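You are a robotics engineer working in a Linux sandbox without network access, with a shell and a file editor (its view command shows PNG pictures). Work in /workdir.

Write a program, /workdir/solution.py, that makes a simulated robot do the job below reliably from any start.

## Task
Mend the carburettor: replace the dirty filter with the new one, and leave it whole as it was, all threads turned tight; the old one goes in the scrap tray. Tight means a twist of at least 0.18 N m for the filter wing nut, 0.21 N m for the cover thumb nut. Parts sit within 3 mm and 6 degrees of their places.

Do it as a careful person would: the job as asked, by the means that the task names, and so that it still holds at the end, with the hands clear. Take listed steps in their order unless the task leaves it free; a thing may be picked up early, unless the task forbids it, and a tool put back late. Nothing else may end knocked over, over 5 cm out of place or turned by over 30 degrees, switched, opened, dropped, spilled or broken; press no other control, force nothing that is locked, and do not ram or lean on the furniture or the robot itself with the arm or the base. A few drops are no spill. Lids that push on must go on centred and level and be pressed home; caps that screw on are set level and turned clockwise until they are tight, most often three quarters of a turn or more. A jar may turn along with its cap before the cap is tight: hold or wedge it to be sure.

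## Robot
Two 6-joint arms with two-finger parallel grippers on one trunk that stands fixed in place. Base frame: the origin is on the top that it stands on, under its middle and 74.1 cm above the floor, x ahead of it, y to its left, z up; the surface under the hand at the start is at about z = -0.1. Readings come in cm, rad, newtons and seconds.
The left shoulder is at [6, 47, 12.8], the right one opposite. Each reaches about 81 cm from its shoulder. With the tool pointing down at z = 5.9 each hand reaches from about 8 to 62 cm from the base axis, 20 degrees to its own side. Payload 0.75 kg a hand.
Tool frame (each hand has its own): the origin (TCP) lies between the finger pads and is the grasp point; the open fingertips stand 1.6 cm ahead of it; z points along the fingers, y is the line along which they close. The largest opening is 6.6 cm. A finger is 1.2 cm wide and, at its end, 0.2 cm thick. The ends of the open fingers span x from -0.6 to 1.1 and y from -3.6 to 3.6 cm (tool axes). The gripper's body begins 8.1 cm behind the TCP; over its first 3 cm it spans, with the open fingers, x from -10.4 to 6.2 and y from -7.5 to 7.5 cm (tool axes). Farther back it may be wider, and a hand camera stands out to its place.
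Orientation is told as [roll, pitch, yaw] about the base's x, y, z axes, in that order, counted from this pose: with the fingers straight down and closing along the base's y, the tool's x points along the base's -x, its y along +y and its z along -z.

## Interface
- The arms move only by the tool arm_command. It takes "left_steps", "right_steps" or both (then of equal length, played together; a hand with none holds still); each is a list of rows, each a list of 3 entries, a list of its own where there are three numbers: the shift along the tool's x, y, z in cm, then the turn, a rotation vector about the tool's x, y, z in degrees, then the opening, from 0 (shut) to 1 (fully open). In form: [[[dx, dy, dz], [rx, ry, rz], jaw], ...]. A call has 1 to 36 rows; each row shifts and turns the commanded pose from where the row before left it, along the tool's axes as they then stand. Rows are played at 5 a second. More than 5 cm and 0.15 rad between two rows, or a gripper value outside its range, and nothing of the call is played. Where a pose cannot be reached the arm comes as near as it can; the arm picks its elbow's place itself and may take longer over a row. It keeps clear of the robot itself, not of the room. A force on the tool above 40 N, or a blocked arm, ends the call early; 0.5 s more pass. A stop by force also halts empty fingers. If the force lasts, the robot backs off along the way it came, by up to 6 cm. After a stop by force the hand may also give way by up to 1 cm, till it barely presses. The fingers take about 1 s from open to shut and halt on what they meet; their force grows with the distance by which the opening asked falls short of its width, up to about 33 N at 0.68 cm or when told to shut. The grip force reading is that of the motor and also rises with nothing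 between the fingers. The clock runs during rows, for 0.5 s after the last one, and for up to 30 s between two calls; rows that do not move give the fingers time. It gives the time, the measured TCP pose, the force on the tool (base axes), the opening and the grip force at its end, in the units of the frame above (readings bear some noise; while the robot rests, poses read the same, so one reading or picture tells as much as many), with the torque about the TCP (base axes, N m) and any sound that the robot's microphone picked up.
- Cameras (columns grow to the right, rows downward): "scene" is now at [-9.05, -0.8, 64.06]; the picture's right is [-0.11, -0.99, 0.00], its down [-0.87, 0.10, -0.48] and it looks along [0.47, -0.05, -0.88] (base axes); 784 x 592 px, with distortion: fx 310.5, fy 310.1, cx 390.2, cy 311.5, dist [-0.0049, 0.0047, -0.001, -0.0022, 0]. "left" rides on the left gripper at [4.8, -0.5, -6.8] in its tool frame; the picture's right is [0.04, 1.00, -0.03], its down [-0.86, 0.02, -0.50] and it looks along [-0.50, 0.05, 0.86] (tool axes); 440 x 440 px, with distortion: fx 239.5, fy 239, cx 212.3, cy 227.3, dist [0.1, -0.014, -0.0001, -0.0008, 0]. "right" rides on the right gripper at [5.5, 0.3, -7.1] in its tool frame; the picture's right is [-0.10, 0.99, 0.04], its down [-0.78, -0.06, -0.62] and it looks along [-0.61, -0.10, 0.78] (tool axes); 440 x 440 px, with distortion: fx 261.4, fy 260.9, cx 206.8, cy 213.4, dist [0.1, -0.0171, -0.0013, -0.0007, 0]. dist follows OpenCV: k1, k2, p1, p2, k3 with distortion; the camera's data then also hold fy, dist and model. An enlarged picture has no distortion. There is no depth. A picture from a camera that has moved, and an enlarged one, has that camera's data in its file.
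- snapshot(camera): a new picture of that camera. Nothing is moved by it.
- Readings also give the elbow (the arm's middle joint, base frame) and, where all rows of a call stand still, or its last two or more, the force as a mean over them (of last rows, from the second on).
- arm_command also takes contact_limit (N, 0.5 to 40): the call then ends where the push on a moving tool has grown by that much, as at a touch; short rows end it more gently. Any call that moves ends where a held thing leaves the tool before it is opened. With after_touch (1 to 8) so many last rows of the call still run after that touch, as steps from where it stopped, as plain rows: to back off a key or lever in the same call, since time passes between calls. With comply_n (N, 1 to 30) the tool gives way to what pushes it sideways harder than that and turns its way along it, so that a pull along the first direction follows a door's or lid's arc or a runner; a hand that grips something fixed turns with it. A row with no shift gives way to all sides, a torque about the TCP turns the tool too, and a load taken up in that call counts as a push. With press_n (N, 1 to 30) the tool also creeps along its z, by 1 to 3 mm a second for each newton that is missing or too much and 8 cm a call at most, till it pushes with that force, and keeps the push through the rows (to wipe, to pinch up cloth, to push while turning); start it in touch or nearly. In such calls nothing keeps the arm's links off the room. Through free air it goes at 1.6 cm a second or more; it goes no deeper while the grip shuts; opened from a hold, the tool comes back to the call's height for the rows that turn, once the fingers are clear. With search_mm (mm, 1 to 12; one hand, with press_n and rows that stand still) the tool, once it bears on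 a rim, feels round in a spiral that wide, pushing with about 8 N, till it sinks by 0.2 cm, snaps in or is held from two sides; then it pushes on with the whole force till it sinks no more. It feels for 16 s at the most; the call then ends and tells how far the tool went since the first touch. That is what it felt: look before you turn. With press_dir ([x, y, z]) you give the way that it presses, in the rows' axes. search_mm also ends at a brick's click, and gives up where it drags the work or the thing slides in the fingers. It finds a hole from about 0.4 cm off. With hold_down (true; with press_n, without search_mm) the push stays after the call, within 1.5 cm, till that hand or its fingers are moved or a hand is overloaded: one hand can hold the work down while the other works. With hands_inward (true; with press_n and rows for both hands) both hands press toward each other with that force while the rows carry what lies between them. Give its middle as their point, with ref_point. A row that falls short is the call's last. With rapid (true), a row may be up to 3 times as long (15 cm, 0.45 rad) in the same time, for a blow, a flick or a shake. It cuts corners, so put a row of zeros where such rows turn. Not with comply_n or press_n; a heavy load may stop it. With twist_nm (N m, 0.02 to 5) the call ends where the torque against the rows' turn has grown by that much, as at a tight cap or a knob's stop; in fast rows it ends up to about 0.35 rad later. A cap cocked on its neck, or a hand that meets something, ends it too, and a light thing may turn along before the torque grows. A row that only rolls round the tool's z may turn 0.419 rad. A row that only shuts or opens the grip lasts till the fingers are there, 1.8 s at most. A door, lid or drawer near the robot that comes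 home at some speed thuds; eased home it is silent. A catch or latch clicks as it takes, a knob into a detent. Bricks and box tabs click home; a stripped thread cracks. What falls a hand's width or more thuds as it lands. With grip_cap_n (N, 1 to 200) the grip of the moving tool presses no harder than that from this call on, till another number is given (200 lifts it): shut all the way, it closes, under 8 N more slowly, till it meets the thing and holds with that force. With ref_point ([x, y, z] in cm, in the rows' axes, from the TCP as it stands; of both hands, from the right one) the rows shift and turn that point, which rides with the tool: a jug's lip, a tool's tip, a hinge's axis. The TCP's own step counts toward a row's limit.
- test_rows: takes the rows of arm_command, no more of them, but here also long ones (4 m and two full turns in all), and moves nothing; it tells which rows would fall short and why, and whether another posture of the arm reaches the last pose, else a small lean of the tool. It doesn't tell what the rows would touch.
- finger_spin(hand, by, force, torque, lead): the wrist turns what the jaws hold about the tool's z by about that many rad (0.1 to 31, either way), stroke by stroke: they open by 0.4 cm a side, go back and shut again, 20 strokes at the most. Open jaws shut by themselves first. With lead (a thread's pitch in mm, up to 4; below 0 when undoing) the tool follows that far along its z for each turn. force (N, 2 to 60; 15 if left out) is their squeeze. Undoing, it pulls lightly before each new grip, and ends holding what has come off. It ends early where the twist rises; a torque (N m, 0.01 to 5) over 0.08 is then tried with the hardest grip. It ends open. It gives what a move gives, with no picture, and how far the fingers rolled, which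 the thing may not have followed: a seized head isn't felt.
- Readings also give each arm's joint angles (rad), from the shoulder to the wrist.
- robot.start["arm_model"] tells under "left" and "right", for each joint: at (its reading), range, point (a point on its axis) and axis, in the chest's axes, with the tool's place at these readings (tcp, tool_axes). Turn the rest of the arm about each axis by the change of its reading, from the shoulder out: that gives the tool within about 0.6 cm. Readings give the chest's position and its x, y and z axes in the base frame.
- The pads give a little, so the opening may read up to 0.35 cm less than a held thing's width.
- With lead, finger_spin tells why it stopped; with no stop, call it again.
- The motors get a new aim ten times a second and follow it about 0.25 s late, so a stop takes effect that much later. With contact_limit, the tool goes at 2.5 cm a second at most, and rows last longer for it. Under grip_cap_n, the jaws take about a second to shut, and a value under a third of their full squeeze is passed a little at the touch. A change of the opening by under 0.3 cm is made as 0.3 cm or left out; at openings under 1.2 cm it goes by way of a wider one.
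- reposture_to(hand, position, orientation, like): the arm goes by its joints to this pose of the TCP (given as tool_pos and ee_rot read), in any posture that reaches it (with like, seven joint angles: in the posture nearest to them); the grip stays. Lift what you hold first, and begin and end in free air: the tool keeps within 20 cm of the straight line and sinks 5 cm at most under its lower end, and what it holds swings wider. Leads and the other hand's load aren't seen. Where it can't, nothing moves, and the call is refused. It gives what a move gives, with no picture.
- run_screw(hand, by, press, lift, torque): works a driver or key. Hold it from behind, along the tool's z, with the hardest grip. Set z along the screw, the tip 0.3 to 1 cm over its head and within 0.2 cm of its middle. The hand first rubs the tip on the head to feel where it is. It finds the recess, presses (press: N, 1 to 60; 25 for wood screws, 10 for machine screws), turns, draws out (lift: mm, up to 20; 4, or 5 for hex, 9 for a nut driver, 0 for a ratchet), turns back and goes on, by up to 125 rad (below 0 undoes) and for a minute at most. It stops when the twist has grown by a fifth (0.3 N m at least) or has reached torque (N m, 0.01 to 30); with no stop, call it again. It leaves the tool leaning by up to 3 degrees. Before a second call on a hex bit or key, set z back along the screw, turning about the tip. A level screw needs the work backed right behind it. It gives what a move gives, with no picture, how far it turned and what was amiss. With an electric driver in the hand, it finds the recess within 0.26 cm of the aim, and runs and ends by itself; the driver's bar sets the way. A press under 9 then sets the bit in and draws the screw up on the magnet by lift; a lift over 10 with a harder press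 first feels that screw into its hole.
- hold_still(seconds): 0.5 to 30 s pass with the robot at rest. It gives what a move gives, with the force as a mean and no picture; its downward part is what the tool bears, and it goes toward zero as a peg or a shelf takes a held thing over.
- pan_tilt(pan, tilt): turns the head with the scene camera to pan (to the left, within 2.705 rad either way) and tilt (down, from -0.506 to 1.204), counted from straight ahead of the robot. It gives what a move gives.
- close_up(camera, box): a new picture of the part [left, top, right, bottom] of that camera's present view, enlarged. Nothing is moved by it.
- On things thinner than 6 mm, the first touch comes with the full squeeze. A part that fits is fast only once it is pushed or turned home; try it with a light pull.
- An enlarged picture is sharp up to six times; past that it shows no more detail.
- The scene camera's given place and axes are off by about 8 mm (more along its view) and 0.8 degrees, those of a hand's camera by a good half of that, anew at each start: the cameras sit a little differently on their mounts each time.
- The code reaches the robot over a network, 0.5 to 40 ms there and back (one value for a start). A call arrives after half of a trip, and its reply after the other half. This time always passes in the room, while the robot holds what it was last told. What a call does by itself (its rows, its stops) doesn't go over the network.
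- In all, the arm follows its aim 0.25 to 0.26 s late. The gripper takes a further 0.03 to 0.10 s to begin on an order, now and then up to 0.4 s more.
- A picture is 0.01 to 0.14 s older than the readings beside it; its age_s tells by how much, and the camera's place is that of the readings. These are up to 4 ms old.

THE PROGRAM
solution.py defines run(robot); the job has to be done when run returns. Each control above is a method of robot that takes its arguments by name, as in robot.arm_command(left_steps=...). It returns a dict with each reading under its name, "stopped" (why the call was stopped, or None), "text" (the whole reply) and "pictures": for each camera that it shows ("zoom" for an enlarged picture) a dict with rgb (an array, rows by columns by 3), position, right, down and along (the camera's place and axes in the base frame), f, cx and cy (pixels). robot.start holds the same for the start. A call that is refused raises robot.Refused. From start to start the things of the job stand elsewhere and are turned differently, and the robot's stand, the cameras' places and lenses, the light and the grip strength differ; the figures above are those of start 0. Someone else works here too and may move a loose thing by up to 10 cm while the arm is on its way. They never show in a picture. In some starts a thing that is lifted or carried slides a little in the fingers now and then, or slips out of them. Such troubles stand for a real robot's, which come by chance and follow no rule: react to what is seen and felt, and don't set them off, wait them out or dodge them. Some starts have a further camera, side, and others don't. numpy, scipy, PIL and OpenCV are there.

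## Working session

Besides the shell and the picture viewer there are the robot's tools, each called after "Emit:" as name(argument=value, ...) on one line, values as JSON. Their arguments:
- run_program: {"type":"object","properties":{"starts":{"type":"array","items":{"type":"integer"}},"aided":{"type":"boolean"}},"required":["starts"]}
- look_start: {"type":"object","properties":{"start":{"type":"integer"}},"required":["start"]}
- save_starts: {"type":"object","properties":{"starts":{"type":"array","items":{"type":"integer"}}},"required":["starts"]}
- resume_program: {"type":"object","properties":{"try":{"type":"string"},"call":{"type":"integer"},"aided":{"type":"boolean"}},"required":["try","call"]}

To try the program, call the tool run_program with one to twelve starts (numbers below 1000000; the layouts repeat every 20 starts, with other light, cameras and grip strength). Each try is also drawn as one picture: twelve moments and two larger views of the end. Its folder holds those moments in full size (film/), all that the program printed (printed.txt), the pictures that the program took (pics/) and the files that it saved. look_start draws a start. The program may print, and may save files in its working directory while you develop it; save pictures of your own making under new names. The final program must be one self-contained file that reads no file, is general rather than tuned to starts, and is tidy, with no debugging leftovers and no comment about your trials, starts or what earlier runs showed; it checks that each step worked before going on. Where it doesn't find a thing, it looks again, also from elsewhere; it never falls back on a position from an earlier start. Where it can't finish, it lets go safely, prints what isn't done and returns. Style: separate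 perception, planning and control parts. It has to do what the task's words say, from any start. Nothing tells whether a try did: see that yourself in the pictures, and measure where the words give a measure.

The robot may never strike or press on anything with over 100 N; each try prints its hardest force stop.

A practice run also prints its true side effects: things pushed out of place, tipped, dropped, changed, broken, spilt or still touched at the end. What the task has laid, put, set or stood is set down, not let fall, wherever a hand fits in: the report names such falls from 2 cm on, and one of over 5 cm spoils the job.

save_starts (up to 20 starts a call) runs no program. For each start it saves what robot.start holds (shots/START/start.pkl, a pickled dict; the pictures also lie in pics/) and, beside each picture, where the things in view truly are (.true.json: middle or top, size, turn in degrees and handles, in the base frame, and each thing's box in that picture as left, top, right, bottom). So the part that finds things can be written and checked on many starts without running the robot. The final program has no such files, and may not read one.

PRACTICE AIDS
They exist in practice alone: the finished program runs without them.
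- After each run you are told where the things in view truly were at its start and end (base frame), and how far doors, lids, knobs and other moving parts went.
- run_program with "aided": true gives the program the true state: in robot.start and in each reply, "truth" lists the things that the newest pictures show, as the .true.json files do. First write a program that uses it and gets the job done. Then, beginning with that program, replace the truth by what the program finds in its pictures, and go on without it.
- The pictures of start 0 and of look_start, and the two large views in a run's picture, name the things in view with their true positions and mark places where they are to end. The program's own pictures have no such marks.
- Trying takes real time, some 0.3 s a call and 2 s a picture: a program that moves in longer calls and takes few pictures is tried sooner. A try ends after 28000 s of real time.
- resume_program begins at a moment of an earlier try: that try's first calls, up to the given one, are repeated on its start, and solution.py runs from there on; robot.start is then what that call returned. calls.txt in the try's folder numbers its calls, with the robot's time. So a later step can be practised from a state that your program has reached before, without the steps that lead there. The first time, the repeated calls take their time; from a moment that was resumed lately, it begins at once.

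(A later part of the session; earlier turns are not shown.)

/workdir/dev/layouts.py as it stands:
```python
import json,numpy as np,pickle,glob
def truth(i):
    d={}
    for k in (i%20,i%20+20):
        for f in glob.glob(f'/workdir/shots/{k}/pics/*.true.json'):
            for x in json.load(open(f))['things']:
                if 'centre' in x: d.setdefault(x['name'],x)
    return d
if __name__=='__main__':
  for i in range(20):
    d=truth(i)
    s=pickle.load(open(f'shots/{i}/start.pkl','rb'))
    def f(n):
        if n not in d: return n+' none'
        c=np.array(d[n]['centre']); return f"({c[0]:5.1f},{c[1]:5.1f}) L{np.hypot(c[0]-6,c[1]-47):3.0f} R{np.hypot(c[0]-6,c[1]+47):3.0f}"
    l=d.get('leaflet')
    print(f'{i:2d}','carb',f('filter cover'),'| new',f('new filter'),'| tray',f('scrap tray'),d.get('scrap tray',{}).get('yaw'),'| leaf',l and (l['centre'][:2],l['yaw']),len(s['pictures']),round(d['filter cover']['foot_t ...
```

Emit:
run_program(starts=[1013,1014,1015,1016,1017,1018,1019,1020,1023,1026,1028,1032])

```text
start 1013: the program ran to its end; ended at 1178 s after 704 calls; force stops 0; side effects: none; picture: runs/050_start1013/film.png
truly, at the start (base frame, cm): new filter middle [26.7, -5.2, 2.7], turned 150.0 degrees; filter cover middle [22.2, 8.0, 13.2], turned -93.0 degrees; cover thumb nut middle [22.2, 8.0, 18.7], turned 76.0 degrees; scrap tray top [12.9, -23.5, 0.2], turned -104.0 degrees; scrap tray middle [12.9, -23.5, 1.4], turned -104.0 degrees; leaflet middle [50.3, 10.4, 13.0], turned -82.0 degrees
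truly, at the end (base frame, cm): filter cover middle [22.2, 7.9, 13.2], turned -92.0 degrees; cover thumb nut middle [22.2, 8.0, 18.6], turned 26.0 degrees; dirty filter middle [13.0, -23.3, 3.1], turned -154.0 degrees; scrap tray middle [12.9, -23.4, 1.4], turned -104.0 degrees
Trouble: the wing nut is not where it was
The wing nut is tight: it bore a twist of 0.40 N m.
The thumb nut is tight: it bore a twist of 0.39 N m.
Done.

start 1014: the program ran to its end; ended at 1316 s after 778 calls; force stops 0; side effects: none; picture: runs/050_start1014/film.png
truly, at the start (base frame, cm): new filter middle [27.3, 16.9, 2.1], turned -161.0 degrees; filter cover middle [18.8, 12.0, 12.6], turned -88.0 degrees; cover thumb nut middle [18.8, 12.0, 18.1], turned 53.0 degrees; scrap tray top [12.8, -16.4, -0.4], turned -91.0 degrees; leaflet middle [43.9, 24.7, 12.5], turned -96.0 degrees
truly, at the end (base frame, cm): new filter middle [18.7, 12.0, 10.9], turned 103.0 degrees; filter cover middle [18.8, 12.0, 12.6], turned -88.0 degrees; cover thumb nut middle [18.8, 12.0, 18.0], turned 16.0 degrees; dirty filter middle [13.4, -16.8, 2.5], turned -80.0 degrees; scrap tray top [12.9, -16.5, -0.4], turned -91.0 degrees; leaflet middle [43.9, 24.7, 12.5], turned -96.0 degrees
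The wing nut is tight: it bore a twist of 0.44 N m.
The thumb nut is tight: it bore a twist of 0.38 N m.
Done.

start 1015: the program ran to its end; ended at 1264 s after 809 calls; force stops 0; side effects: none; picture: runs/050_start1015/film.png
truly, at the start (base frame, cm): new filter middle [31.8, -5.3, 2.6], turned -74.0 degrees; filter cover middle [31.4, 12.7, 13.1], turned -87.0 degrees; cover thumb nut middle [31.4, 12.7, 18.5], turned -87.0 degrees; scrap tray top [26.9, -16.8, 0.1], turned -101.0 degrees; scrap tray middle [26.9, -16.8, 1.3], turned -101.0 degrees; leaflet middle [54.3, 22.9, 13.0], turned -86.0 degrees
truly, at the end (base frame, cm): new filter middle [31.4, 12.6, 11.4], turned -42.0 degrees; filter cover middle [31.4, 12.7, 13.1], turned -86.0 degrees; cover thumb nut middle [31.4, 12.7, 18.5], turned 146.0 degrees; dirty filter middle [26.8, -16.6, 3.0], turned -85.0 degrees; leaflet middle [54.3, 22.9, 13.0], turned -86.0 degrees; scrap tray middle [27.0, -16.8, 1.3], turned -101.0 degrees
The wing nut is tight: it bore a twist of 0.41 N m.
Trouble: the fingers missed the thumb nut
The thumb nut is tight: it bore a twist of 0.39 N m.
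Done.

start 1016: the program ran to its end; ended at 1099 s after 660 calls; force stops 0; side effects: none; picture: runs/050_start1016/film.png
truly, at the start (base frame, cm): new filter middle [19.6, 5.6, 2.2], turned 162.0 degrees; filter cover middle [29.1, 10.8, 12.7], turned -94.0 degrees; cover thumb nut middle [29.1, 10.8, 18.2], turned 130.0 degrees; scrap tray top [18.4, -19.5, -0.3], turned -100.0 degrees; leaflet middle [54.9, -3.1, 12.6], turned -95.0 degrees; scrap tray middle [18.4, -19.5, 0.9], turned -100.0 degrees
truly, at the end (base frame, cm): new filter middle [29.1, 10.7, 11.0], turned -124.0 degrees; filter cover middle [29.1, 10.7, 12.7], turned -95.0 degrees; cover thumb nut middle [16.1, 39.0, 0.8], turned 121.0 degrees; dirty filter middle [18.5, -19.5, 2.6], turned -96.0 degrees; scrap tray top [18.4, -19.6, -0.3], turned -100.0 degrees; scrap tray middle [18.4, -19.6, 0.9], turned -100.0 degrees
Trouble: the thumb nut slipped from the fingers
The wing nut is tight: it bore a twist of 0.39 N m.
Trouble: the thumb nut is out of reach
Trouble: row 1 steps farther than a row can; nothing moved
Trouble: the thumb nut is out of reach
Trouble: the thumb nut is out of reach
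Trouble: the thumb nut is out of reach
Trouble: the thumb nut is out of reach
Trouble: the thumb nut is out of reach
Trouble: the thumb nut is out of reach
Trouble: the thumb nut is out of reach
Trouble: the thumb nut is out of reach
Trouble: the thumb nut is out of reach
Trouble: the thumb nut is out of reach
Not done: fit the thumb nut; check on the dirty filter

start 1017: the program ran to its end; ended at 1281 s after 789 calls; force stops 0; side effects: none; picture: runs/050_start1017/film.png
truly, at the start (base frame, cm): new filter middle [35.5, -17.2, 2.8], turned 143.0 degrees; filter cover middle [21.4, 1.9, 13.3], turned -92.0 degrees; cover thumb nut middle [21.4, 1.9, 18.8], turned -29.0 degrees; scrap tray top [13.5, -28.6, 0.3], turned -104.0 degrees; scrap tray middle [13.5, -28.6, 1.5], turned -104.0 degrees
truly, at the end (base frame, cm): filter cover middle [21.4, 1.9, 13.3], turned -92.0 degrees; cover thumb nut middle [21.4, 1.9, 18.7], turned -63.0 degrees; dirty filter middle [13.5, -26.9, 3.2], turned -139.0 degrees; scrap tray middle [13.5, -28.5, 1.5], turned -104.0 degrees
The wing nut is tight: it bore a twist of 0.40 N m.
The thumb nut is tight: it bore a twist of 0.43 N m.
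Done.

start 1018: the program ran to its end; ended at 1286 s after 819 calls; force stops 0; side effects: none; picture: runs/050_start1018/film.png
truly, at the start (base frame, cm): new filter middle [36.8, 0.6, 2.2], turned 41.0 degrees; filter cover middle [32.1, 12.5, 12.7], turned -87.0 degrees; cover thumb nut middle [32.1, 12.5, 18.1], turned 69.0 degrees; scrap tray top [27.5, -17.9, -0.3], turned -93.0 degrees; leaflet middle [60.4, 11.3, 12.5], turned -76.0 degrees; scrap tray middle [27.5, -17.9, 0.9], turned -93.0 degrees
truly, at the end (base frame, cm): new filter middle [32.1, 12.6, 11.0], turned 19.0 degrees; filter cover middle [32.1, 12.4, 12.7], turned -88.0 degrees; cover thumb nut middle [32.1, 12.5, 18.1], turned -41.0 degrees; dirty filter middle [27.6, -17.8, 2.6], turned -86.0 degrees; scrap tray top [27.6, -18.0, -0.3], turned -93.0 degrees; scrap tray middle [27.6, -18.0, 0.9], turned -93.0 degrees
The wing nut is tight: it bore a twist of 0.35 N m.
Trouble: the thumb nut is not where it was
The thumb nut is tight: it bore a twist of 0.41 N m.
Done.

start 1019: the program ran to its end; ended at 1208 s after 749 calls; force stops 0; side effects: none; picture: runs/050_start1019/film.png
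truly, at the start (base frame, cm): new filter middle [19.4, -3.6, 2.2], turned 98.0 degrees; filter cover middle [24.0, 9.4, 12.7], turned -91.0 degrees; cover thumb nut middle [24.0, 9.4, 18.2], turned 120.0 degrees; scrap tray top [16.3, -22.4, -0.3], turned -105.0 degrees; scrap tray middle [16.3, -22.4, 0.9], turned -105.0 degrees; leaflet middle [52.0, 0.4, 12.5], turned -86.0 degrees
truly, at the end (base frame, cm): new filter middle [24.0, 9.3, 11.0], turned 110.0 degrees; filter cover middle [24.0, 9.3, 12.7], turned -92.0 degrees; cover thumb nut middle [24.0, 9.4, 18.1], turned 66.0 degrees; dirty filter middle [17.2, -21.6, 2.6], turned -139.0 degrees; scrap tray top [16.4, -22.3, -0.3], turned -105.0 degrees; scrap tray middle [16.4, -22.3, 0.9], turned -105.0 degrees
The wing nut is tight: it bore a twist of 0.38 N m.
The thumb nut is tight: it bore a twist of 0.41 N m.
Done.

start 1020: the program ran to its end; ended at 1238 s after 746 calls; force stops 0; side effects: none; picture: runs/050_start1020/film.png
truly, at the start (base frame, cm): new filter middle [17.5, 2.0, 2.8], turned 49.0 degrees; filter cover middle [30.7, 7.7, 13.3], turned -93.0 degrees; cover thumb nut middle [30.7, 7.7, 18.8], turned 178.0 degrees; scrap tray top [23.3, -22.6, 0.3], turned -91.0 degrees; leaflet middle [47.5, 7.2, 13.2], turned -96.0 degrees; scrap tray middle [23.3, -22.6, 1.5], turned -91.0 degrees
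truly, at the end (base frame, cm): new filter middle [30.7, 7.6, 11.6], turned 51.0 degrees; filter cover middle [30.7, 7.6, 13.3], turned -94.0 degrees; cover thumb nut middle [30.7, 7.7, 18.7], turned 82.0 degrees; dirty filter middle [23.2, -22.3, 3.2], turned -106.0 degrees; scrap tray top [23.4, -22.4, 0.3], turned -91.0 degrees; scrap tray middle [23.4, -22.4, 1.5], turned -91.0 degrees
Trouble: the new filter is not where it was
The wing nut is tight: it bore a twist of 0.37 N m.
The thumb nut is tight: it bore a twist of 0.38 N m.
Done.

start 1023: the program ran to its end; ended at 1410 s after 886 calls; force stops 0; side effects: none; picture: runs/050_start1023/film.png
truly, at the start (base frame, cm): new filter middle [20.4, 6.4, 2.2], turned 52.0 degrees; filter cover middle [30.2, 13.1, 12.7], turned -85.0 degrees; cover thumb nut middle [30.2, 13.1, 18.1], turned -85.0 degrees; scrap tray top [32.5, -11.8, -0.3], turned -171.0 degrees; leaflet middle [53.0, 1.7, 12.6], turned -88.0 degrees
truly, at the end (base frame, cm): filter cover middle [30.3, 13.1, 12.7], turned -67.0 degrees; cover thumb nut middle [30.2, 13.1, 18.1], turned 173.0 degrees; dirty filter middle [31.3, -11.9, 2.6], turned -94.0 degrees
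Trouble: row 9 steps farther than a row can; nothing moved
Trouble: row 1 steps farther than a row can; nothing moved
The wing nut is tight: it bore a twist of 0.43 N m.
Trouble: the fingers missed the cover
The thumb nut is tight: it bore a twist of 0.41 N m.
Done.

start 1026: the program ran to its end; ended at 1205 s after 761 calls; force stops 0; side effects: none; picture: runs/050_start1026/film.png
truly, at the start (base frame, cm): new filter middle [32.5, -6.6, 2.4], turned -30.0 degrees; filter cover middle [22.9, 12.1, 12.9], turned -89.0 degrees; cover thumb nut middle [22.9, 12.1, 18.3], turned -89.0 degrees; scrap tray top [18.4, -17.0, -0.1], turned -94.0 degrees; scrap tray middle [18.4, -17.0, 1.1], turned -94.0 degrees; leaflet middle [49.9, 3.2, 12.8], turned -85.0 degrees
truly, at the end (base frame, cm): new filter middle [22.9, 12.0, 11.2], turned -30.0 degrees; filter cover middle [22.9, 12.0, 12.9], turned -89.0 degrees; cover thumb nut middle [22.9, 12.1, 18.3], turned 163.0 degrees; dirty filter middle [18.6, -18.4, 2.8], turned -84.0 degrees; scrap tray top [18.5, -17.1, -0.1], turned -94.0 degrees; scrap tray middle [18.5, -17.1, 1.1], turned -94.0 degrees
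The wing nut is tight: it bore a twist of 0.43 N m.
The thumb nut is tight: it bore a twist of 0.41 N m.
Done.

start 1028: the program ran to its end; ended at 1239 s after 814 calls; force stops 0; side effects: none; picture: runs/050_start1028/film.png
truly, at the start (base frame, cm): new filter middle [37.3, -25.4, 2.6], turned -153.0 degrees; filter cover middle [29.7, -1.1, 13.1], turned -96.0 degrees; cover thumb nut middle [29.7, -1.1, 18.6], turned -146.0 degrees; scrap tray top [18.4, -30.8, 0.1], turned -106.0 degrees; scrap tray middle [18.4, -30.8, 1.3], turned -106.0 degrees
truly, at the end (base frame, cm): filter cover middle [29.6, -1.0, 13.1], turned -97.0 degrees; cover thumb nut middle [29.7, -1.1, 18.5], turned 137.0 degrees; dirty filter middle [18.4, -30.7, 3.0], turned -146.0 degrees; scrap tray top [18.5, -30.7, 0.1], turned -106.0 degrees; scrap tray middle [18.5, -30.7, 1.3], turned -106.0 degrees
The wing nut is tight: it bore a twist of 0.35 N m.
The thumb nut is tight: it bore a twist of 0.42 N m.
Done.

start 1032: the program ran to its end; ended at 1320 s after 813 calls; force stops 0; side effects: none; picture: runs/050_start1032/film.png
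truly, at the start (base frame, cm): new filter middle [3.0, 13.8, 2.3], turned -144.0 degrees; filter cover middle [11.5, 5.3, 12.8], turned -90.0 degrees; cover thumb nut middle [11.5, 5.3, 18.3], turned 54.0 degrees; scrap tray top [3.7, -25.0, -0.2], turned -90.0 degrees; leaflet middle [37.9, 4.6, 12.6], turned -90.0 degrees; scrap tray middle [3.7, -25.0, 1.0], turned -90.0 degrees
truly, at the end (base frame, cm): new filter middle [11.5, 5.4, 11.1], turned -108.0 degrees; filter cover middle [11.5, 5.4, 12.8], turned -96.0 degrees; cover thumb nut middle [11.5, 5.3, 18.2], turned 11.0 degrees; dirty filter middle [3.6, -24.6, 2.7], turned -16.0 degrees; scrap tray top [3.7, -25.0, -0.2], turned -90.0 degrees
Trouble: the new filter is not where it was
The wing nut is tight: it bore a twist of 0.36 N m.
The thumb nut is tight: it bore a twist of 0.39 N m.
Done.
```

View /workdir/runs/050_start1016/film.png

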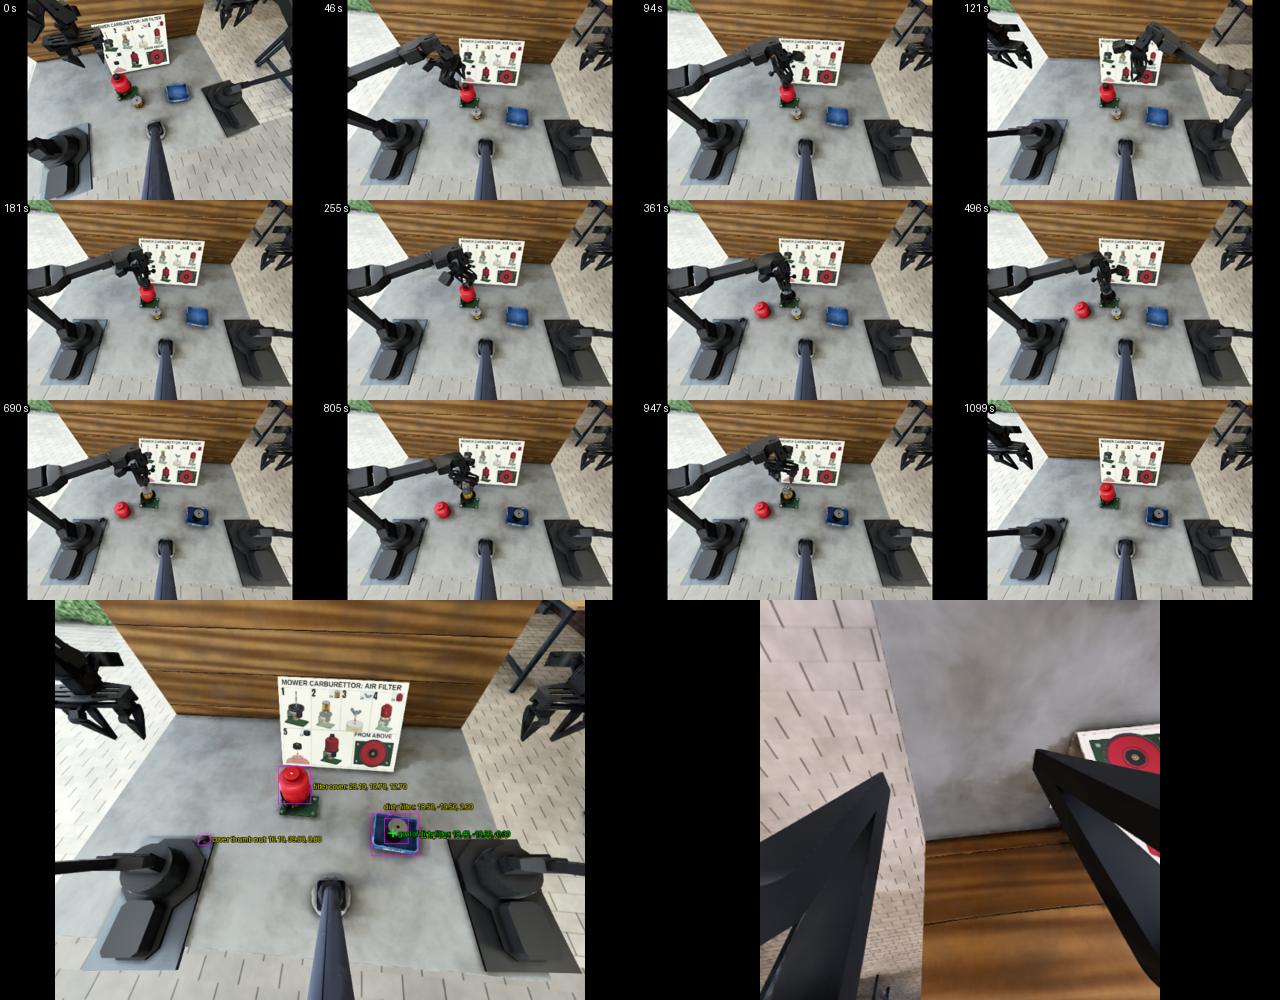

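```bash
cd /workdir && ls runs/050_start1016 runs/050_start1016/film; ls dev; head -c 1500 runs/050_start1023/calls.txt; grep -n -i "refus\|farther" runs/050_start1023/calls.txt runs/050_start1016/calls.txt | cut -c1-700
```

```text
runs/050_start1016:
calls.txt
film
film.png
pics
printed.txt
solution.py

runs/050_start1016/film:
00_0s.png
01_46s.png
02_94s.png
03_121s.png
04_181s.png
05_255s.png
06_361s.png
07_496s.png
08_690s.png
09_805s.png
10_947s.png
11_1099s.png
base0.py
base1.py
build.sh
cal0.pkl
cal20.pkl
cal40.pkl
calib1.py
calib2.py
drops.py
ed.py
fitdims.py
fric.py
fric2.py
hooks.py
layouts.py
lg.sh
lint.py
load.py
mont.py
off.py
plays.py
plotfr.py
resume.py
show.py
t_dist.py
t_new.py
t_plan.py
t_scene.py
t_stud.py
tight.py
touch.py
tr.py
worlds.pkl
zooms.py
zstat.py
1 0.8 s reposture_to
2 5.7 s arm_command
3 6.4 s reposture_to
4 7.1 s arm_command
5 8.2 s pan_tilt
6 8.3 s close_up
7 10.3 s close_up
8 17.6 s arm_command
9 17.6 s close_up
10 23.3 s arm_command
11 23.3 s close_up
12 26.3 s arm_command
13 26.3 s close_up
14 30.5 s arm_command
15 30.5 s close_up
16 38.7 s arm_command
17 41.0 s arm_command
18 41.1 s close_up
19 46.2 s arm_command
20 46.2 s close_up
21 52.1 s arm_command
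22 52.2 s close_up
23 59.9 s arm_command
24 59.9 s close_up
25 67.0 s arm_command
26 67.0 s close_up
27 75.3 s arm_command
28 80.5 s arm_command
29 80.5 s close_up
30 83.7 s arm_command
31 84.6 s arm_command
32 85.9 s arm_command
33 86.6 s arm_command
34 87.4 s arm_command
35 88.2 s arm_command
36 88.9 s arm_command
37 89.7 s arm_command
38 90.4 s arm_command
39 91.1 s arm_command
40 91.8 s arm_command
41 92.6 s arm_command
42 94.7 s arm_command
43 95.6 s arm_command
44 102.5 s arm_command
45 110.3 s arm_command
46 112.8 s arm_command
47 112.8 s close_up
48 116.1 s arm_command
49 116.1 s close_up
50 120.0 s arm_command
51 120.0 s close_up
52 123.8 s arm_command
53 123.8 s close_up
54 127.3 s arm_command
55 127.3 s close_up
56 130.6 s arm_command
57 130.6 s close_up
58 134.6 s arm_command
59 134.6 s close_up
60 136.2 s arm_command
61 136.9 s arm_command
62 138.8 s arm_command
63 146.6 s arm_command
64 149.5 s arm_command
65 155.6 s arm_command
66 155.6 s close_up
67 161.0 s arm_command
68 161.1 s close_up
69 164.2 s arm_command
70 164.2 s close_up
71 171.2 s arm_
```

```bash
cd /workdir && cat dev/zooms.py dev/hooks.py dev/build.sh dev/resume.py dev/lg.sh dev/ed.py; grep close_up runs/050_start1016/calls.txt | awk '{printf "%s:%s ", $1,$2}'; tail -30 runs/050_start1016/calls.txt | tr '\n' ';'
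```

```text
# zooms.py RUN COLS SIZE call... : montage of the close-ups at these calls of a run without hooks
import sys,glob,os,cv2,numpy as np
run=glob.glob('/workdir/runs/'+sys.argv[1])[0]; cols,S=int(sys.argv[2]),int(sys.argv[3])
calls=[int(l.split()[0]) for l in open(run+'/calls.txt') if 'close_up' in l]
files=sorted(glob.glob(run+'/pics/*_zoom.png'),key=lambda f:int(os.path.basename(f).split('_')[0])); F=dict(zip(calls[::-1],files[::-1]))
ims=[]
for c in map(int,sys.argv[4:]):
    im=cv2.resize(cv2.imread(F[c]),(S,S)); cv2.putText(im,str(c),(4,S-8),0,.7,(0,255,255),2); ims.append(im)
while len(ims)%cols: ims.append(ims[0]*0)
cv2.imwrite('/tmp/m.png',np.vstack([np.hstack(ims[i:i+cols]) for i in range(0,len(ims),cols)]))

# ---- development hooks (never part of the final program)
import pickle, time, traceback
np.set_printoptions(precision=2,suppress=True,linewidth=220)
_LOG=open('log.txt','w'); _S=dict(depth=0,calls=0,zooms=0,clock=0,recs=[],truth={},new={},plays=[],quiet=0,job=None)
import re
_print=print
def print(*a,**k):
    if a[0]!='Trouble:': _print(*a,**k)
def log(*a):
    t=''.join(f" <T {k.replace('filter ','').replace('cover t','t')[:5]} {v[0]} y{v[1]:.0f} t{v[2]}>" for k,v in _S['new'].items()); _S['new'].clear()
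    print(f"{_S['calls']:4d} {_S['clock']:4.0f} "+' '*_S['depth']+re.sub(' +',' ',' '.join(map(str,a))+t).replace('[ ','[').replace(' ]',']'),file=_LOG,flush=True)
def _ps(m): 
    return f"{m[:3,3]} yaw {bearing(m[:,0])/DEG:.0f} lean {np.arcsin(np.clip(m[:2,2],-1,1))/DEG}{'' if m[2,2]>0 else ' v'}"
def _s(x):
    if isinstance(x,Part): return x.name
    if isinstance(x,np.ndarray) and x.shape==(4,4): return _ps(x)
    if isinstance(x,Site): return f"Site{x.footing}{f' tip {x.tip/DEG:.0f}' if x.tip else ''} y{x.yaw/DEG:.0f}"
    if isinstance(x,Pick): return f"Pick({x.part.name} w{x.grip.width} y{x.yaw/DEG:.0f} t{x.tilt/DEG:.0f})"
    if isinstance(x,Worker): return x.arm.name
    if isinstance(x,(float,np.floating)): return f"{x:.2f}"
    if isinstance(x,(tuple,list)): return '('+', '.join(map(_s,x))+')'
    if isinstance(x,dict): return ''
    if callable(x): return getattr(x,'__name__','f')
    return str(x)[:80]
def _arm(a):
    t=a.tool; y,ti=yaw_and_tilt(t); w=_S['job'].world
    rel=apply(t,(0,0,PADS))-(w.axis if w.carburettor is not None else 0)
    return f"| {a.name[0]} {rel} y{y/DEG:.0f} t {ti/DEG:.1f} F {a.force} M {a.twist:.2f} gap {a.gap:.2f}"+(f" foot {(t@a.hold)[:3,3]-w.axis}" if a.part else '')
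def _wrap(cls,name,after=True,before=True):
    f=getattr(cls,name,None)
    if f is None: return
    def g(self,*a,**k):
        if cls is Job: _S['job']=self
        if before: log(name,*map(_s,a))
        _S['depth']+=1; c=_S['calls']; q=_S['quiet']; _S['quiet']+=name in ('lower','wind_up')
        try: r=f(self,*a,**k)
        except Exception as e:
            if not getattr(e,'_seen',0):
                log('!!',name,type(e).__name__,e); e._seen=1; _S.setdefault('troubles',[]).append(f"{_S['calls']}:{e}"[:70])
                if not isinstance(e,Trouble): log(traceback.format_exc())
            raise
        finally: _S['depth']-=1; _S['quiet']=q
        if after and not q: log('=' if before else '.',name,f"({_S['calls']-c})",'' if r is None else _s(r),_arm(self) if cls is Arm else '')
        return r
    g.__name__=name
    setattr(cls,name,g)
for n in 'anchor settle lower roll wind_up tug feel_in shut'.split(): _wrap(Arm,n,before=False)
for n,f in list(vars(Worker).items()):
    if callable(f) and n not in ('__init__','look','lookouts','sight','sight_fitted','sight_resting','sight_loose','seek_on_stud','inspect','strokes','travel','rest','clasp','check_hold','let_go','carry_to','lift'): _wrap(Worker,n,after=False)
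for n in ('travel','clasp','check_hold'): _wrap(Worker,n,after=False,before=False)
_read=Arm.read
def _read2(self,r):
    _read(self,r)
    if hasattr(self,'aim'): _S['plays'].append((_S['calls'],self.name,self.aim.copy(),self.joints.copy(),self.force,self.twist,self.gap,self.aim_known,self.tool,dict(_S['truth']),r.get(self.name+'_moment')))
Arm.read=_read2
for n,f in list(vars(Job).items()):
    if callable(f) and n not in ('__init__','views','engage','holder','persist','find','plan','review','regroup'): _wrap(Job,n,after=False)
_names={id(v):k for k,v in list(globals().items()) if isinstance(v,Shape)}; _names.update({id(v.shape):k for k,v in list(globals().items()) if isinstance(v,Part)})
def _rec(picture,shape,guess,r,note):
    nm=_names.get(id(shape),'?'); arm=getattr(picture,'arm',None); w=_S['job'].world
    _S['recs'].append(dict(zoom=picture.zoom,call=_S['calls'],shape=nm,guess=guess,place=r and r.place,score=r and r.score,camera=picture.camera,joints=picture.joints,arm=arm,axis=None if w.carburettor is None else w.axis.copy(),note=note))
    pickle.dump(_S['recs'],open('recs.pkl','wb'))
    extra=''
    if r and arm and arm['held']==nm: extra=' HOLD '+_ps(inverse(arm['tool'])@r.place)
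    log(note,f'#{picture.zoom}',nm,'none' if not r else f"{r.score:.2f} d {r.place[:3,3]-guess[:3,3]} {_ps(r.place)}"+extra)
_locate=locate
def locate(picture,shape,guess,*a,**k):
    t=time.process_time(); r=_locate(picture,shape,guess,*a,**k); _rec(picture,shape,guess,r,f'locate[{time.process_time()-t:.1f}s]'); return r
_calibrate=calibrate
def calibrate(k,m,s,touch=None):
    p,e=_calibrate(k,m,s,touch); log('calib',k.offsets/DEG,(inverse(m)@k.camera_error@m)[:3,3],p[:3,3],np.array(e)); return p,e
def _look(cls):
    f=cls.look
    def g(self,*a,**k):
        p=f(self,*a,**k); p.zoom=_S['calls']
        if cls is Arm: p.arm=dict(name=self.name,mount=self.mount,tool=self.tool,gap=self.gap,held=self.part and _names[id(self.part.shape)],shoulder=self.kinematics.shoulder)
        return p
    cls.look=g
_look(Arm); _look(SceneCamera)
class _Robot:
    def __init__(s,r): s.r=r; s.start=r.start; s.Refused=r.Refused; s.peak=0
    def __getattr__(s,n):
        def g(**k):
            _S['calls']+=1
            r=getattr(s.r,n)(**k); _S['clock']=r.get('clock',_S['clock'])
            if r.get('stopped'): log('STOP',r['stopped'][:150])
            for l in r.get('text','').splitlines():
                if 'sound' in l.lower() or 'heard' in l.lower() or 'microphone' in l.lower(): log('SOUND',l[:200])
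            for h in ('left','right'):
                if h+'_ft_force' in r:
                    F=norm(r[h+'_ft_force']); s.peak=max(s.peak,F)
                    if F>25: log('FORCE',h,r[h+'_ft_force'])
            for t in r.get('truth') or []:
                if 'centre' in t:
                    v=(t['centre'],t.get('yaw'),t.get('tilt'))
                    if _S['truth'].get(t['name'])!=v: _S['truth'][t['name']]=v; _S['new'][t['name']]=v
            return r
        return g
_run=run
def run(robot):
    R=_Robot(robot); t=time.process_time()
    try: _run(R)
    except Exception as e: _print('CRASH',repr(e)[:200],[f'{f.name}:{f.line}'[:90] for f in traceback.extract_tb(e.__traceback__) if f.name!='g'][-2:])
    finally: pickle.dump(_S['plays'],open('plays.pkl','wb')); _print('peak',round(R.peak),'cpu',round(time.process_time()-t),_S.get('troubles',''))
import io, base64, zlib
_named={id(v):k for k,v in list(globals().items()) if isinstance(v,(Part,Solid,Shape,type)) and not k.startswith('_')}
class _P(pickle.Pickler):
    def persistent_id(s,o):
        if isinstance(o,_Robot): return '@robot'
        if isinstance(o,type) and o.__name__=='Refused': return '@refused'
        return _named.get(id(o))
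_S['snaps']={}
def _snapping(name):
    f=getattr(Arm,name)
    def g(self,*a,**k):
        try: return f(self,*a,**k)
        finally:
            b=io.BytesIO(); _P(b).dump(_S['job']); _S['snaps'][_S['calls']]=zlib.compress(b.getvalue())
    setattr(Arm,name,g)
_snapping('play'); _snapping('anchor')
_run2=run
def run(robot):
    try: _run2(robot)
    finally: pickle.dump(_S['snaps'],open('snaps.pkl','wb'))
def _restore(R,text):
    class U(pickle.Unpickler):
        def persistent_load(s,k): return R if k=='@robot' else R.Refused if k=='@refused' else globals()[k]
    job=_S['job']=U(io.BytesIO(zlib.decompress(base64.b64decode(text)))).load(); return job
Reach.margin=0.7
#!/bin/sh
cd /workdir && cat src/*.py dev/hooks.py $1 > solution.py && python -m py_compile solution.py
# resume.py RUN CALL tail.py : tail defines go(job)
import sys,pickle,base64,glob,os
S=pickle.load(open(glob.glob(f'/workdir/runs/{sys.argv[1]}/snaps.pkl')[0],'rb')); c=int(sys.argv[2]); k=max(n for n in S if n<=c)
open('/tmp/tail.py','w').write(open(sys.argv[3]).read()+f"\ndef _run(R):\n    _S['calls']={c}\n    go(_restore(R,{base64.b64encode(S[k])!r}))\n")
os.system('sh /workdir/dev/build.sh /tmp/tail.py'); print('state of call',k)
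#!/bin/sh
# lg.sh RUN from to [width] [exclude-regex]
awk -v a=$2 -v b=$3 '$1>=a && $1<=b' /workdir/runs/$1/log.txt | grep -v -E "${5:-NOTHING}" | sed 's/  */ /g' | cut -c1-${4:-190}
# tiny editing helper: sub(file, old, new); block(file, start, end, new)
def _p(f):
    import glob; return glob.glob(f'/workdir/src/{f}*.py')[0] if f[0].isdigit() else f
def sub(f,old,new):
    p=_p(f); s=open(p).read(); assert s.count(old)==1,(s.count(old),old); open(p,'w').write(s.replace(old,new))
def block(f,start,end,new):
    p=_p(f); s=open(p).read(); assert s.count(start)==1,(s.count(start),start); a=s.index(start); b=s.index(end,a+len(start)) if end else len(s)
    open(p,'w').write(s[:a]+new+s[b:])
6:9.4 7:11.1 9:18.9 11:24.3 13:27.4 15:31.5 18:42.0 20:45.9 24:63.4 26:70.3 29:80.5 49:121.9 51:125.7 53:128.9 55:133.6 57:136.5 59:141.3 62:151.9 63:154.7 65:162.1 142:292.6 143:293.2 144:293.4 146:307.1 152:322.9 166:337.6 287:519.5 299:536.7 305:553.9 306:553.9 308:555.5 327:571.4 330:588.0 333:598.8 340:613.2 375:638.7 380:643.4 382:650.3 394:680.8 422:701.0 432:730.6 565:950.5 567:955.1 575:968.9 614:997.7 619:1002.5 621:1008.8 627:1024.7 628:1025.3 629:1031.1 630:1031.5 631:1032.1 632:1037.9 633:1038.2 634:1038.9 635:1044.9 636:1045.2 637:1045.8 638:1051.8 639:1052.1 640:1052.8 641:1058.8 642:1059.1 643:1059.7 644:1065.4 645:1065.8 646:1066.4 647:1072.3 648:1072.6 649:1073.2 650:1079.0 651:1079.3 652:1079.9 653:1085.5 654:1085.9 655:1086.5 656:1092.5 657:1092.9 658:1093.5 659:1099.3 630 1031.5 s close_up;631 1032.1 s close_up;632 1037.9 s close_up;633 1038.2 s close_up;634 1038.9 s close_up;635 1044.9 s close_up;636 1045.2 s close_up;637 1045.8 s close_up;638 1051.8 s close_up;639 1052.1 s close_up;640 1052.8 s close_up;641 1058.8 s close_up;642 1059.1 s close_up;643 1059.7 s close_up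;644 1065.4 s close_up;645 1065.8 s close_up;646 1066.4 s close_up;647 1072.3 s close_up;648 1072.6 s close_up;649 1073.2 s close_up;650 1079.0 s close_up;651 1079.3 s close_up;652 1079.9 s close_up;653 1085.5 s close_up;654 1085.9 s close_up;655 1086.5 s close_up;656 1092.5 s close_up;657 1092.9 s close_up;658 1093.5 s close_up;659 1099.3 s close_up;
```

```bash
cd /workdir && cat dev/t_dist.py dev/t_new.py dev/t_plan.py dev/drops.py
```

```text
__name__='x'; exec(open('/workdir/dev/t_plan.py').read())
import collections
rng=np.random.default_rng(int(sys.argv[2])); mode=sys.argv[1]; C=collections.Counter(); t0=time.time()
while time.time()-t0<float(sys.argv[3]):
    i=rng.integers(20); j=make(i); w=j.world; S=j.steps()[4:]
    k=rng.integers(3 if mode=='move' else 4,8); part=[TRAY,NEW_FILTER,WING_NUT,COVER,THUMB_NUT][k-3]
    for n,s in S[:k]: s()
    f0=w.places[part][:3,3]; ri=0
    for _ in range(100):
        f=f0+rng.uniform(4,10)*heading(rng.uniform(0,7))
        if mode=='drop': f=f0+(w.axis-f0)*rng.random()+rng.uniform(0,8)*heading(rng.uniform(0,7))
        if j.fitter.reach.planner(part,PLATE).distances(f[None]+.5*UP)[0]>part.shape.size/2+1: break
    if mode=='drop': ri=rng.integers(len(part.rests(f)))
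    w.places[part]=pose(f,rng.uniform(0,7)*UP*(part is not TRAY))@pose(-f)@(part.rests(f)[ri] if mode=='drop' else nudged(w.places[part],f-f0))
    j.engage(None); LOG.clear(); t=time.process_time()
    try:
        for n,s in S[k:]: s()
        C[part.name,int(ri),'ok']+=1
    except Trouble as e:
        C[part.name,int(ri),'FAIL']+=1
        print(i,part.name,ri,f[:2],'axis',round(norm(f-w.axis),1),'easel',round(apply(inverse(w.leaflet),f)[0],1),*LOG[:6],e,f'{time.process_time()-t:.0f}s',flush=True)
print(sorted(C.items()))
__name__='x'; exec(open('/workdir/dev/t_plan.py').read())
import collections,signal
def alarm(*a): raise Trouble('TIMEOUT')
signal.signal(signal.SIGALRM,alarm); CASES=[]
rng=np.random.default_rng(int(sys.argv[1])); C=collections.Counter(); t0=time.time()
B=[make(i).world for i in range(20)]
if sys.argv[1]=='-1':
    print('easel x of carb',np.sort([apply(inverse(w.leaflet),w.axis)[0] for w in B]).round(0))
    print('easel x of filt',np.sort([apply(inverse(w.leaflet),w.places[NEW_FILTER][:3,3])[0] for w in B]).round(0))
    print('filt-carb',np.sort([norm(w.axis-w.places[NEW_FILTER][:3,3]) for w in B]).round(0))
while time.time()-t0<float(sys.argv[2]):
    j=make(0); w=j.world; z=rng.uniform(-1,0); a,b,c,d=(B[i] for i in rng.integers(20,size=4)); J=lambda s:np.r_[rng.normal(0,s,2),0]
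    axis=np.r_[(a.axis+J(1.5))[:2],z]
    leaf=nudged(b.leaflet,axis-b.axis+J(2),rng.normal(0,4*DEG)*UP)
    filt=axis+(c.places[NEW_FILTER][:3,3]-c.axis)*(1,1,0)+J(3); tray=pose(np.r_[(d.places[TRAY][:3,3]+J(3))[:2],z],rng.uniform(0,7)*UP)
    if rng.random()<.15:
        M=np.diag([1.,-1,1,1]); axis=axis*(1,-1,1); filt=filt*(1,-1,1); leaf=M@leaf@M; tray=M@tray@M
    w.carburettor=pose(axis); w.leaflet=leaf; w.places={TRAY:tray,NEW_FILTER:pose(filt)}
    j.workers.sort(key=lambda k:norm(k.arm.kinematics.shoulder-w.axis)); P=j.fitter.reach.planner
    if norm(axis)<12 or P(NEW_FILTER).distances(filt[None]+.5*UP)[0]<3 or P(TRAY).distances(tray[None,:3,3]+.5*UP)[0]<8 or norm(filt-tray[:3,3])<11: continue
    LOG.clear(); t=time.process_time()
    try:
        n='views'; V=[len(k.reach.planner().viewpoints(k.arm.mount,axis+17*UP,k.VIEWS,np.arange(-15,46,15)*DEG,12)) for k in j.workers]
        k=j.workers[1]; more=k.reach.planner().viewpoints(k.arm.mount,axis+17*UP,k.VIEWS,[60*DEG],6); C['views',min(V[1]+len(more),11)]+=1; signal.alarm(40)
        if V[1]<7:
            for v in more: j.engage(k).travel(v)
        for n,s in j.steps()[4:]: s()
        j.withdraw(); C['ok']+=1
    except Trouble as e:
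        C['FAIL']+=1; CASES.append((axis,leaf,tray,filt)); pickle.dump(CASES,open(f'/tmp/cases{sys.argv[1]}.pkl','wb'))
        print('carb',axis[:2],'easel',apply(inverse(leaf),axis)[:2],'filt',filt[:2],apply(inverse(leaf),filt)[0].round(1),'tray',tray[:2,3],*LOG[-3:],n,e,f'{time.process_time()-t:.0f}s',flush=True)
    signal.alarm(0)
print(dict(C))
# kinematic dry run of the whole job on all layouts, with optional disturbances
exec(open('/workdir/dev/off.py').read())
from layouts import truth
Ws=pickle.load(open('/workdir/dev/worlds.pkl','rb'))
class FakeRobot:
    class Refused(Exception): pass
    start=pickle.load(open('/workdir/shots/0/start.pkl','rb'))
LOG=[]
def play(self,aims,*a,**k):
    if len(aims): self.aim=aims[-1]; self.joints=self.aim.copy()
    return False
Arm.play=play; Arm.sag=staticmethod(lambda q:np.zeros(6)); Arm.SLIDING_LEAD=np.zeros(6); Arm.anchor=lambda s:None; Arm.settle=lambda *a,**k:None
def lower(self,goal,*a):
    self.glide(goal); e=inverse(goal)@self.tool
    if norm(e[:3,3])>.05 or norm(turn_of(e))>.01: LOG.append(f'[lean {norm(turn_of(e))/DEG:.0f} off {norm(e[:3,3]):.1f}]')
    return True
Arm.lower=lower
def op(self,gap=OPEN): self.part=None; self.gap=gap
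Arm.open=op
def clasp(self,pick,place,aloft=0):
    a=self.arm; a.glide(pick.tool(place)); a.gap=pick.grip.width; a.part,a.hold=pick.part,inverse(a.tool)@place
    LOG.append(f"{a.name[0]}:{pick.part.name[:3]}{'' if pick.grip.firm else '*'}{pick.tilt/DEG:.0f}")
Worker.clasp=clasp; Worker.check_hold=lambda s:None
Worker.sight_loose=lambda s,p:s.world.places[p]; Worker.sight_fitted=lambda s,p:s.world.seat(p)
def unscrew(s,p):
    for a in s.strokes(p,-1): s.arm.roll(a); LOG.append(f'({a/DEG:.0f})'); return s.lift()
Worker.unscrew=unscrew; Arm.tug=lambda s:False; Worker.tighten=lambda s,p:0; _p=print; print=lambda *a,**k:None if str(a[0]).startswith("The ") else _p(*a,**k); Job.review=lambda s,p:None
def make(i):
    j=Job(FakeRobot); w=j.world; T=truth(i); z=T['filter cover']['centre'][2]-13.4
    for k in j.workers: k.rest()
    w.carburettor=pose((*T['filter cover']['centre'][:2],z)); w.leaflet=Ws[i]['leaflet']; w.fitted=[DIRTY_FILTER,WING_NUT,COVER,THUMB_NUT]
    w.places[TRAY]=nudged(Ws[i]['tray'],z*UP); w.places[NEW_FILTER]=pose((*T['new filter']['centre'][:2],z))
    j.workers.sort(key=lambda k:norm(k.arm.kinematics.shoulder-w.axis)); return j
if __name__=='__main__':
  for i in range(20):
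    j=make(i); LOG.clear(); t=time.process_time()
    try:
        for n,s in j.steps()[4:]: s()
        j.withdraw()
    except Trouble as e: LOG.append(f'FAIL {n}: {e}')
    print(i,*LOG,f'{time.process_time()-t:.0f}s',flush=True)
def go(job):
    Job.TRIES=4; rng=np.random.default_rng(SEED); w=job.world; f=job.fitter; dead=set()
    key={THUMB_NUT:'cover thumb nut',WING_NUT:'filter wing nut',NEW_FILTER:'new filter',COVER:'filter cover'}
    for part in PARTS:
        if part in dead: continue
        get=partial(job.fetch,part,w.stud_site(part),[f])
        if f.arm.part and f.arm.part is not part: f.park()
        if not f.arm.part and not job.persist(get): continue
        site=f.reach.parking(part,f.arm.hold)
        for _ in range(9):
            try: f.travel(hand_pose(site.footing+rng.uniform(10,22)*UP,f.arm.kinematics.outward(site.footing)+rng.uniform(-1.2,1.2),rng.uniform(*TILT)*DEG)); break
            except Dropped: break
            except Trouble: pass
        f.arm.open(); w.miss(part,f.arm.tool[:3,3]); job.upset=True; _S['troubles']=[]; c=_S['calls']
        ok=job.persist(partial(job.find,part)); t=_S['truth'].get(key[part]); pl=w.places.get(part)
        ok=ok and job.persist(get)
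        if ok: f.check_hold()
        _print(part.name,c,t,'seen',pl is not None and (part.shape.footing(pl)[:2].round(1).tolist(),round(np.arccos(pl[2,2])/DEG)),'OK' if ok else 'FAIL',_S['calls']-c,'end tilt',_S['truth'].get(key[part])[2],_S['troubles'])
        if not ok: job.persist(job.withdraw); dead.add(part)
    _S['troubles']=[]
```

```bash
cd /workdir && python dev/zooms.py 050_start1016 3 400 142 143 144 146 152 627 && sed -n 132,147p runs/050_start1016/calls.txt | tr '\n' ';'; sed -n 620,632p runs/050_start1016/calls.txt | tr '\n' ';'
```

```text
132 266.3 s arm_command;133 267.0 s arm_command;134 268.0 s arm_command;135 275.7 s arm_command;136 282.7 s arm_command;137 283.4 s arm_command;138 285.0 s arm_command;139 287.1 s arm_command;140 287.8 s reposture_to;141 292.6 s arm_command;142 292.6 s close_up;143 293.2 s close_up;144 293.4 s close_up;145 307.0 s arm_command;146 307.1 s close_up;147 308.9 s arm_command;620 1008.8 s arm_command;621 1008.8 s close_up;622 1010.6 s arm_command;623 1011.3 s arm_command;624 1013.3 s arm_command;625 1021.1 s arm_command;626 1024.7 s arm_command;627 1024.7 s close_up;628 1025.3 s close_up;629 1031.1 s close_up;630 1031.5 s close_up;631 1032.1 s close_up;632 1037.9 s close_up;
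```

View /tmp/m.png

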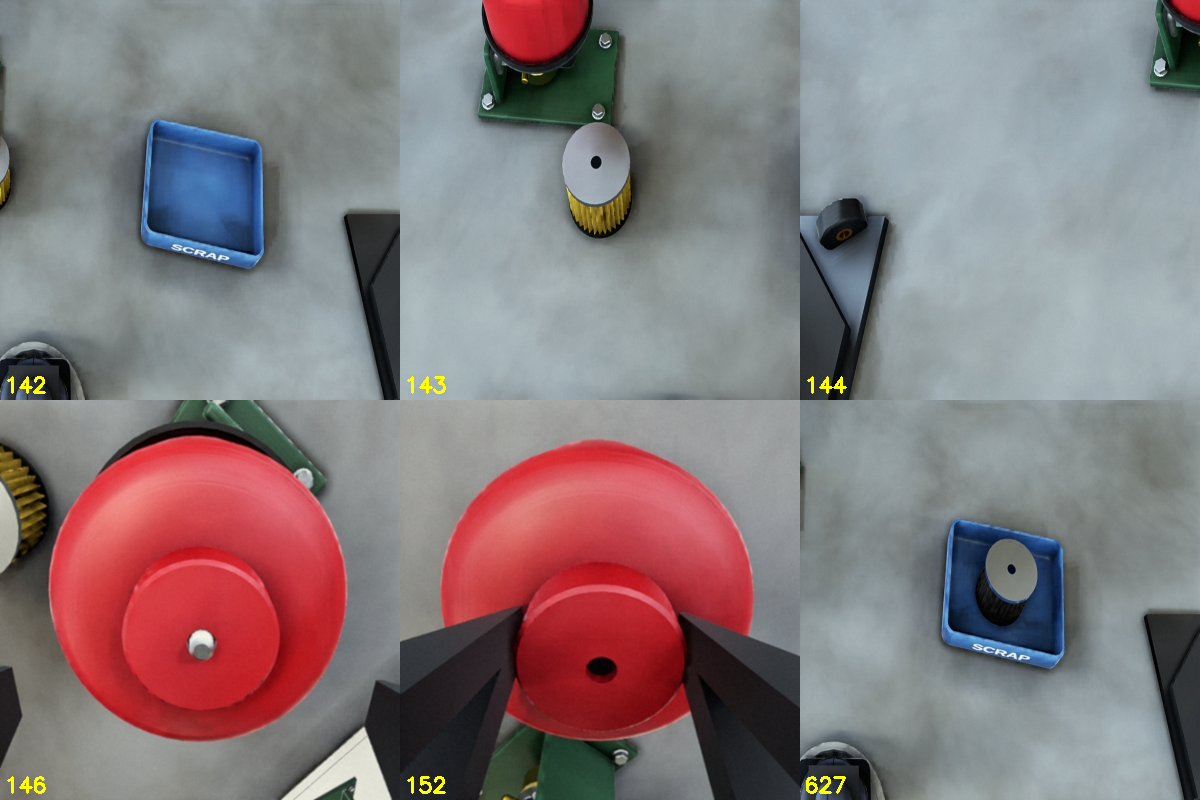

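```bash
cd /workdir && sh dev/build.sh && cat dev/off.py dev/plays.py dev/lint.py
```

```text
# offline helpers: library + picture loading + overlays
import glob,os,sys,json,pickle,time
for _f in sorted(glob.glob('/workdir/src/*.py')): exec(compile(open(_f).read(),_f,'exec'))
np.set_printoptions(precision=2,suppress=True,linewidth=200)
sys.path.insert(0,'/workdir/dev'); from mont import mont
def load(path):
    d=json.load(open(path+'.json')); d['rgb']=cv2.imread(path+'.png')[...,::-1].copy(); return d
def overlay(pic,items,text='',up=1):
    im=cv2.resize((255*(pic.rgb[...,::-1]/255)**.8).astype(np.uint8),None,fx=up,fy=up)
    for shape,place,*c in items:
        P,N,_=pic.outline(shape,place,260)
        for u in pic.project(apply(place,P)): cv2.circle(im,tuple((((u+.5)*up-.5)*16).astype(int)),14,c[0] if c else (0,255,0),-1,cv2.LINE_AA,4)
    cv2.putText(im,text,(4,im.shape[0]-8),0,.55*im.shape[1]/440,(0,255,255),2); return im

def recs(run):
    run=glob.glob(f'/workdir/runs/{run}')[0]
    R=pickle.load(open(run+'/recs.pkl','rb'))
    calls=[int(l.split()[0]) for l in open(run+'/calls.txt') if 'close_up' in l]
    files=sorted(glob.glob(run+'/pics/*_zoom.png'),key=lambda f:int(os.path.basename(f).split('_')[0]))
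    fmap=dict(zip(calls[::-1],files[::-1]))
    for r in R:
        r['file']=fmap.get(r['zoom']); r['run']=run
        g=globals().get(r['shape']); r['S']=getattr(g,'shape',g)
    return R
def picture(r):
    d=load(r['file'][:-4]); a=r['arm']
    return Picture(d,r['camera'],[(fingers_shape(a['gap']),a['tool'])] if a else [],r['joints'])
def plot(series,out='/tmp/m.png',W=1500,H=170,x=None):
    im=np.full((H*len(series),W,3),255,np.uint8)
    for k,(name,ys) in enumerate(series):
        ys=np.atleast_2d(ys); lo,hi=np.nanpercentile(ys,.5),np.nanpercentile(ys,99.5); lo,hi=lo-.1*(hi-lo),hi+.1*(hi-lo)
        xs=np.arange(ys.shape[1]) if x is None else np.array(x); X=lambda v:int(60+(v-xs.min())/(np.ptp(xs))*(W-70)); Y=lambda v:int(k*H+H-(np.clip(v,lo,hi)-lo)/(hi-lo)*H)
        cv2.line(im,(0,k*H),(W,k*H),(0,0,0)); cv2.line(im,(60,Y(0)),(W,Y(0)),(180,180,180))
        for t in np.linspace(xs.min(),xs.max(),13): cv2.putText(im,f'{t:.0f}',(X(t),k*H+H-3),0,.35,(0,0,0))
        for y,c in zip(ys,[(255,0,0),(0,0,255),(0,160,0)]):
            for a,b in zip(xs,y):
                if np.isfinite(b): cv2.circle(im,(X(a),Y(b)),2,c,-1)
        cv2.putText(im,name,(2,k*H+H//2),0,.45,(0,0,0)); cv2.putText(im,f'{hi:.2f}',(2,k*H+14),0,.45,(0,0,0)); cv2.putText(im,f'{lo:.2f}',(2,k*H+H-4),0,.45,(0,0,0))
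    cv2.imwrite(out,im)
def torques(K,q,F,M):
    T=K.nominal_pose(q); J=jacobian(lambda v:np.r_[K.nominal_pose(v)[:3,3]/100,turn_of(K.nominal_pose(v)@inverse(T))],q)
    return -J.T@np.r_[F,M]
exec(open('/workdir/dev/off.py').read())
P=pickle.load(open(glob.glob(f'/workdir/runs/{sys.argv[1]}/plays.pkl')[0],'rb'))
a,b=map(int,sys.argv[2:4]); last=None
np.set_printoptions(precision=1)
for c,n,aim,q,F,M,gap,known,tool,T,mom in P:
    if a<=c<=b and last: print(c,'daim',(aim-last[0])*1e3,'dq',(q-last[1])*1e3,'lead',(aim-q-Arm.sag(q))*1e3,'F',F,'p',np.round(apply(tool,(0,0,PADS)),2).tolist(),gap)
    last=aim,q
import ast,glob,collections,re
s=''.join(open(f).read() for f in sorted(glob.glob('/workdir/src/*.py'))); t=ast.parse(s)
use=collections.Counter()
for n in ast.walk(t):
    if isinstance(n,ast.Name) and isinstance(n.ctx,ast.Load): use[n.id]+=1
    if isinstance(n,ast.Attribute) and isinstance(n.ctx,ast.Load): use[n.attr]+=1
for n in ast.walk(t):
    nm=n.name if isinstance(n,(ast.FunctionDef,ast.ClassDef)) else n.id if isinstance(n,ast.Name) and isinstance(n.ctx,ast.Store) else n.attr if isinstance(n,ast.Attribute) and isinstance(n.ctx,ast.Store) else (n.asname or n.name) if isinstance(n,ast.alias) else None
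    if nm and not use[nm] and nm not in ('_','__init__','run'): print('unused',nm,getattr(n,'lineno',''))
    if isinstance(n,ast.FunctionDef):
        loads={x.id for x in ast.walk(n) if isinstance(x,ast.Name) and isinstance(x.ctx,ast.Load)}
        for a in [a.arg for a in n.args.args]+[x.id for x in ast.walk(n) if isinstance(x,ast.Name) and isinstance(x.ctx,ast.Store)]:
            if a not in loads and a not in ('self','_'): print('unused local',a,'in',n.name)
        if n.end_lineno-n.lineno>28: print('long',n.name,n.end_lineno-n.lineno)
        if n.end_lineno-n.lineno>6 and not ast.get_docstring(n) and n.name!='__init__': print('nodoc',n.name,end='; ')
for i,l in enumerate(s.splitlines(),1):
    if len(l)>120 or l!=l.rstrip(): print('line',i,len(l))
print(len(s.splitlines()),'lines')
```

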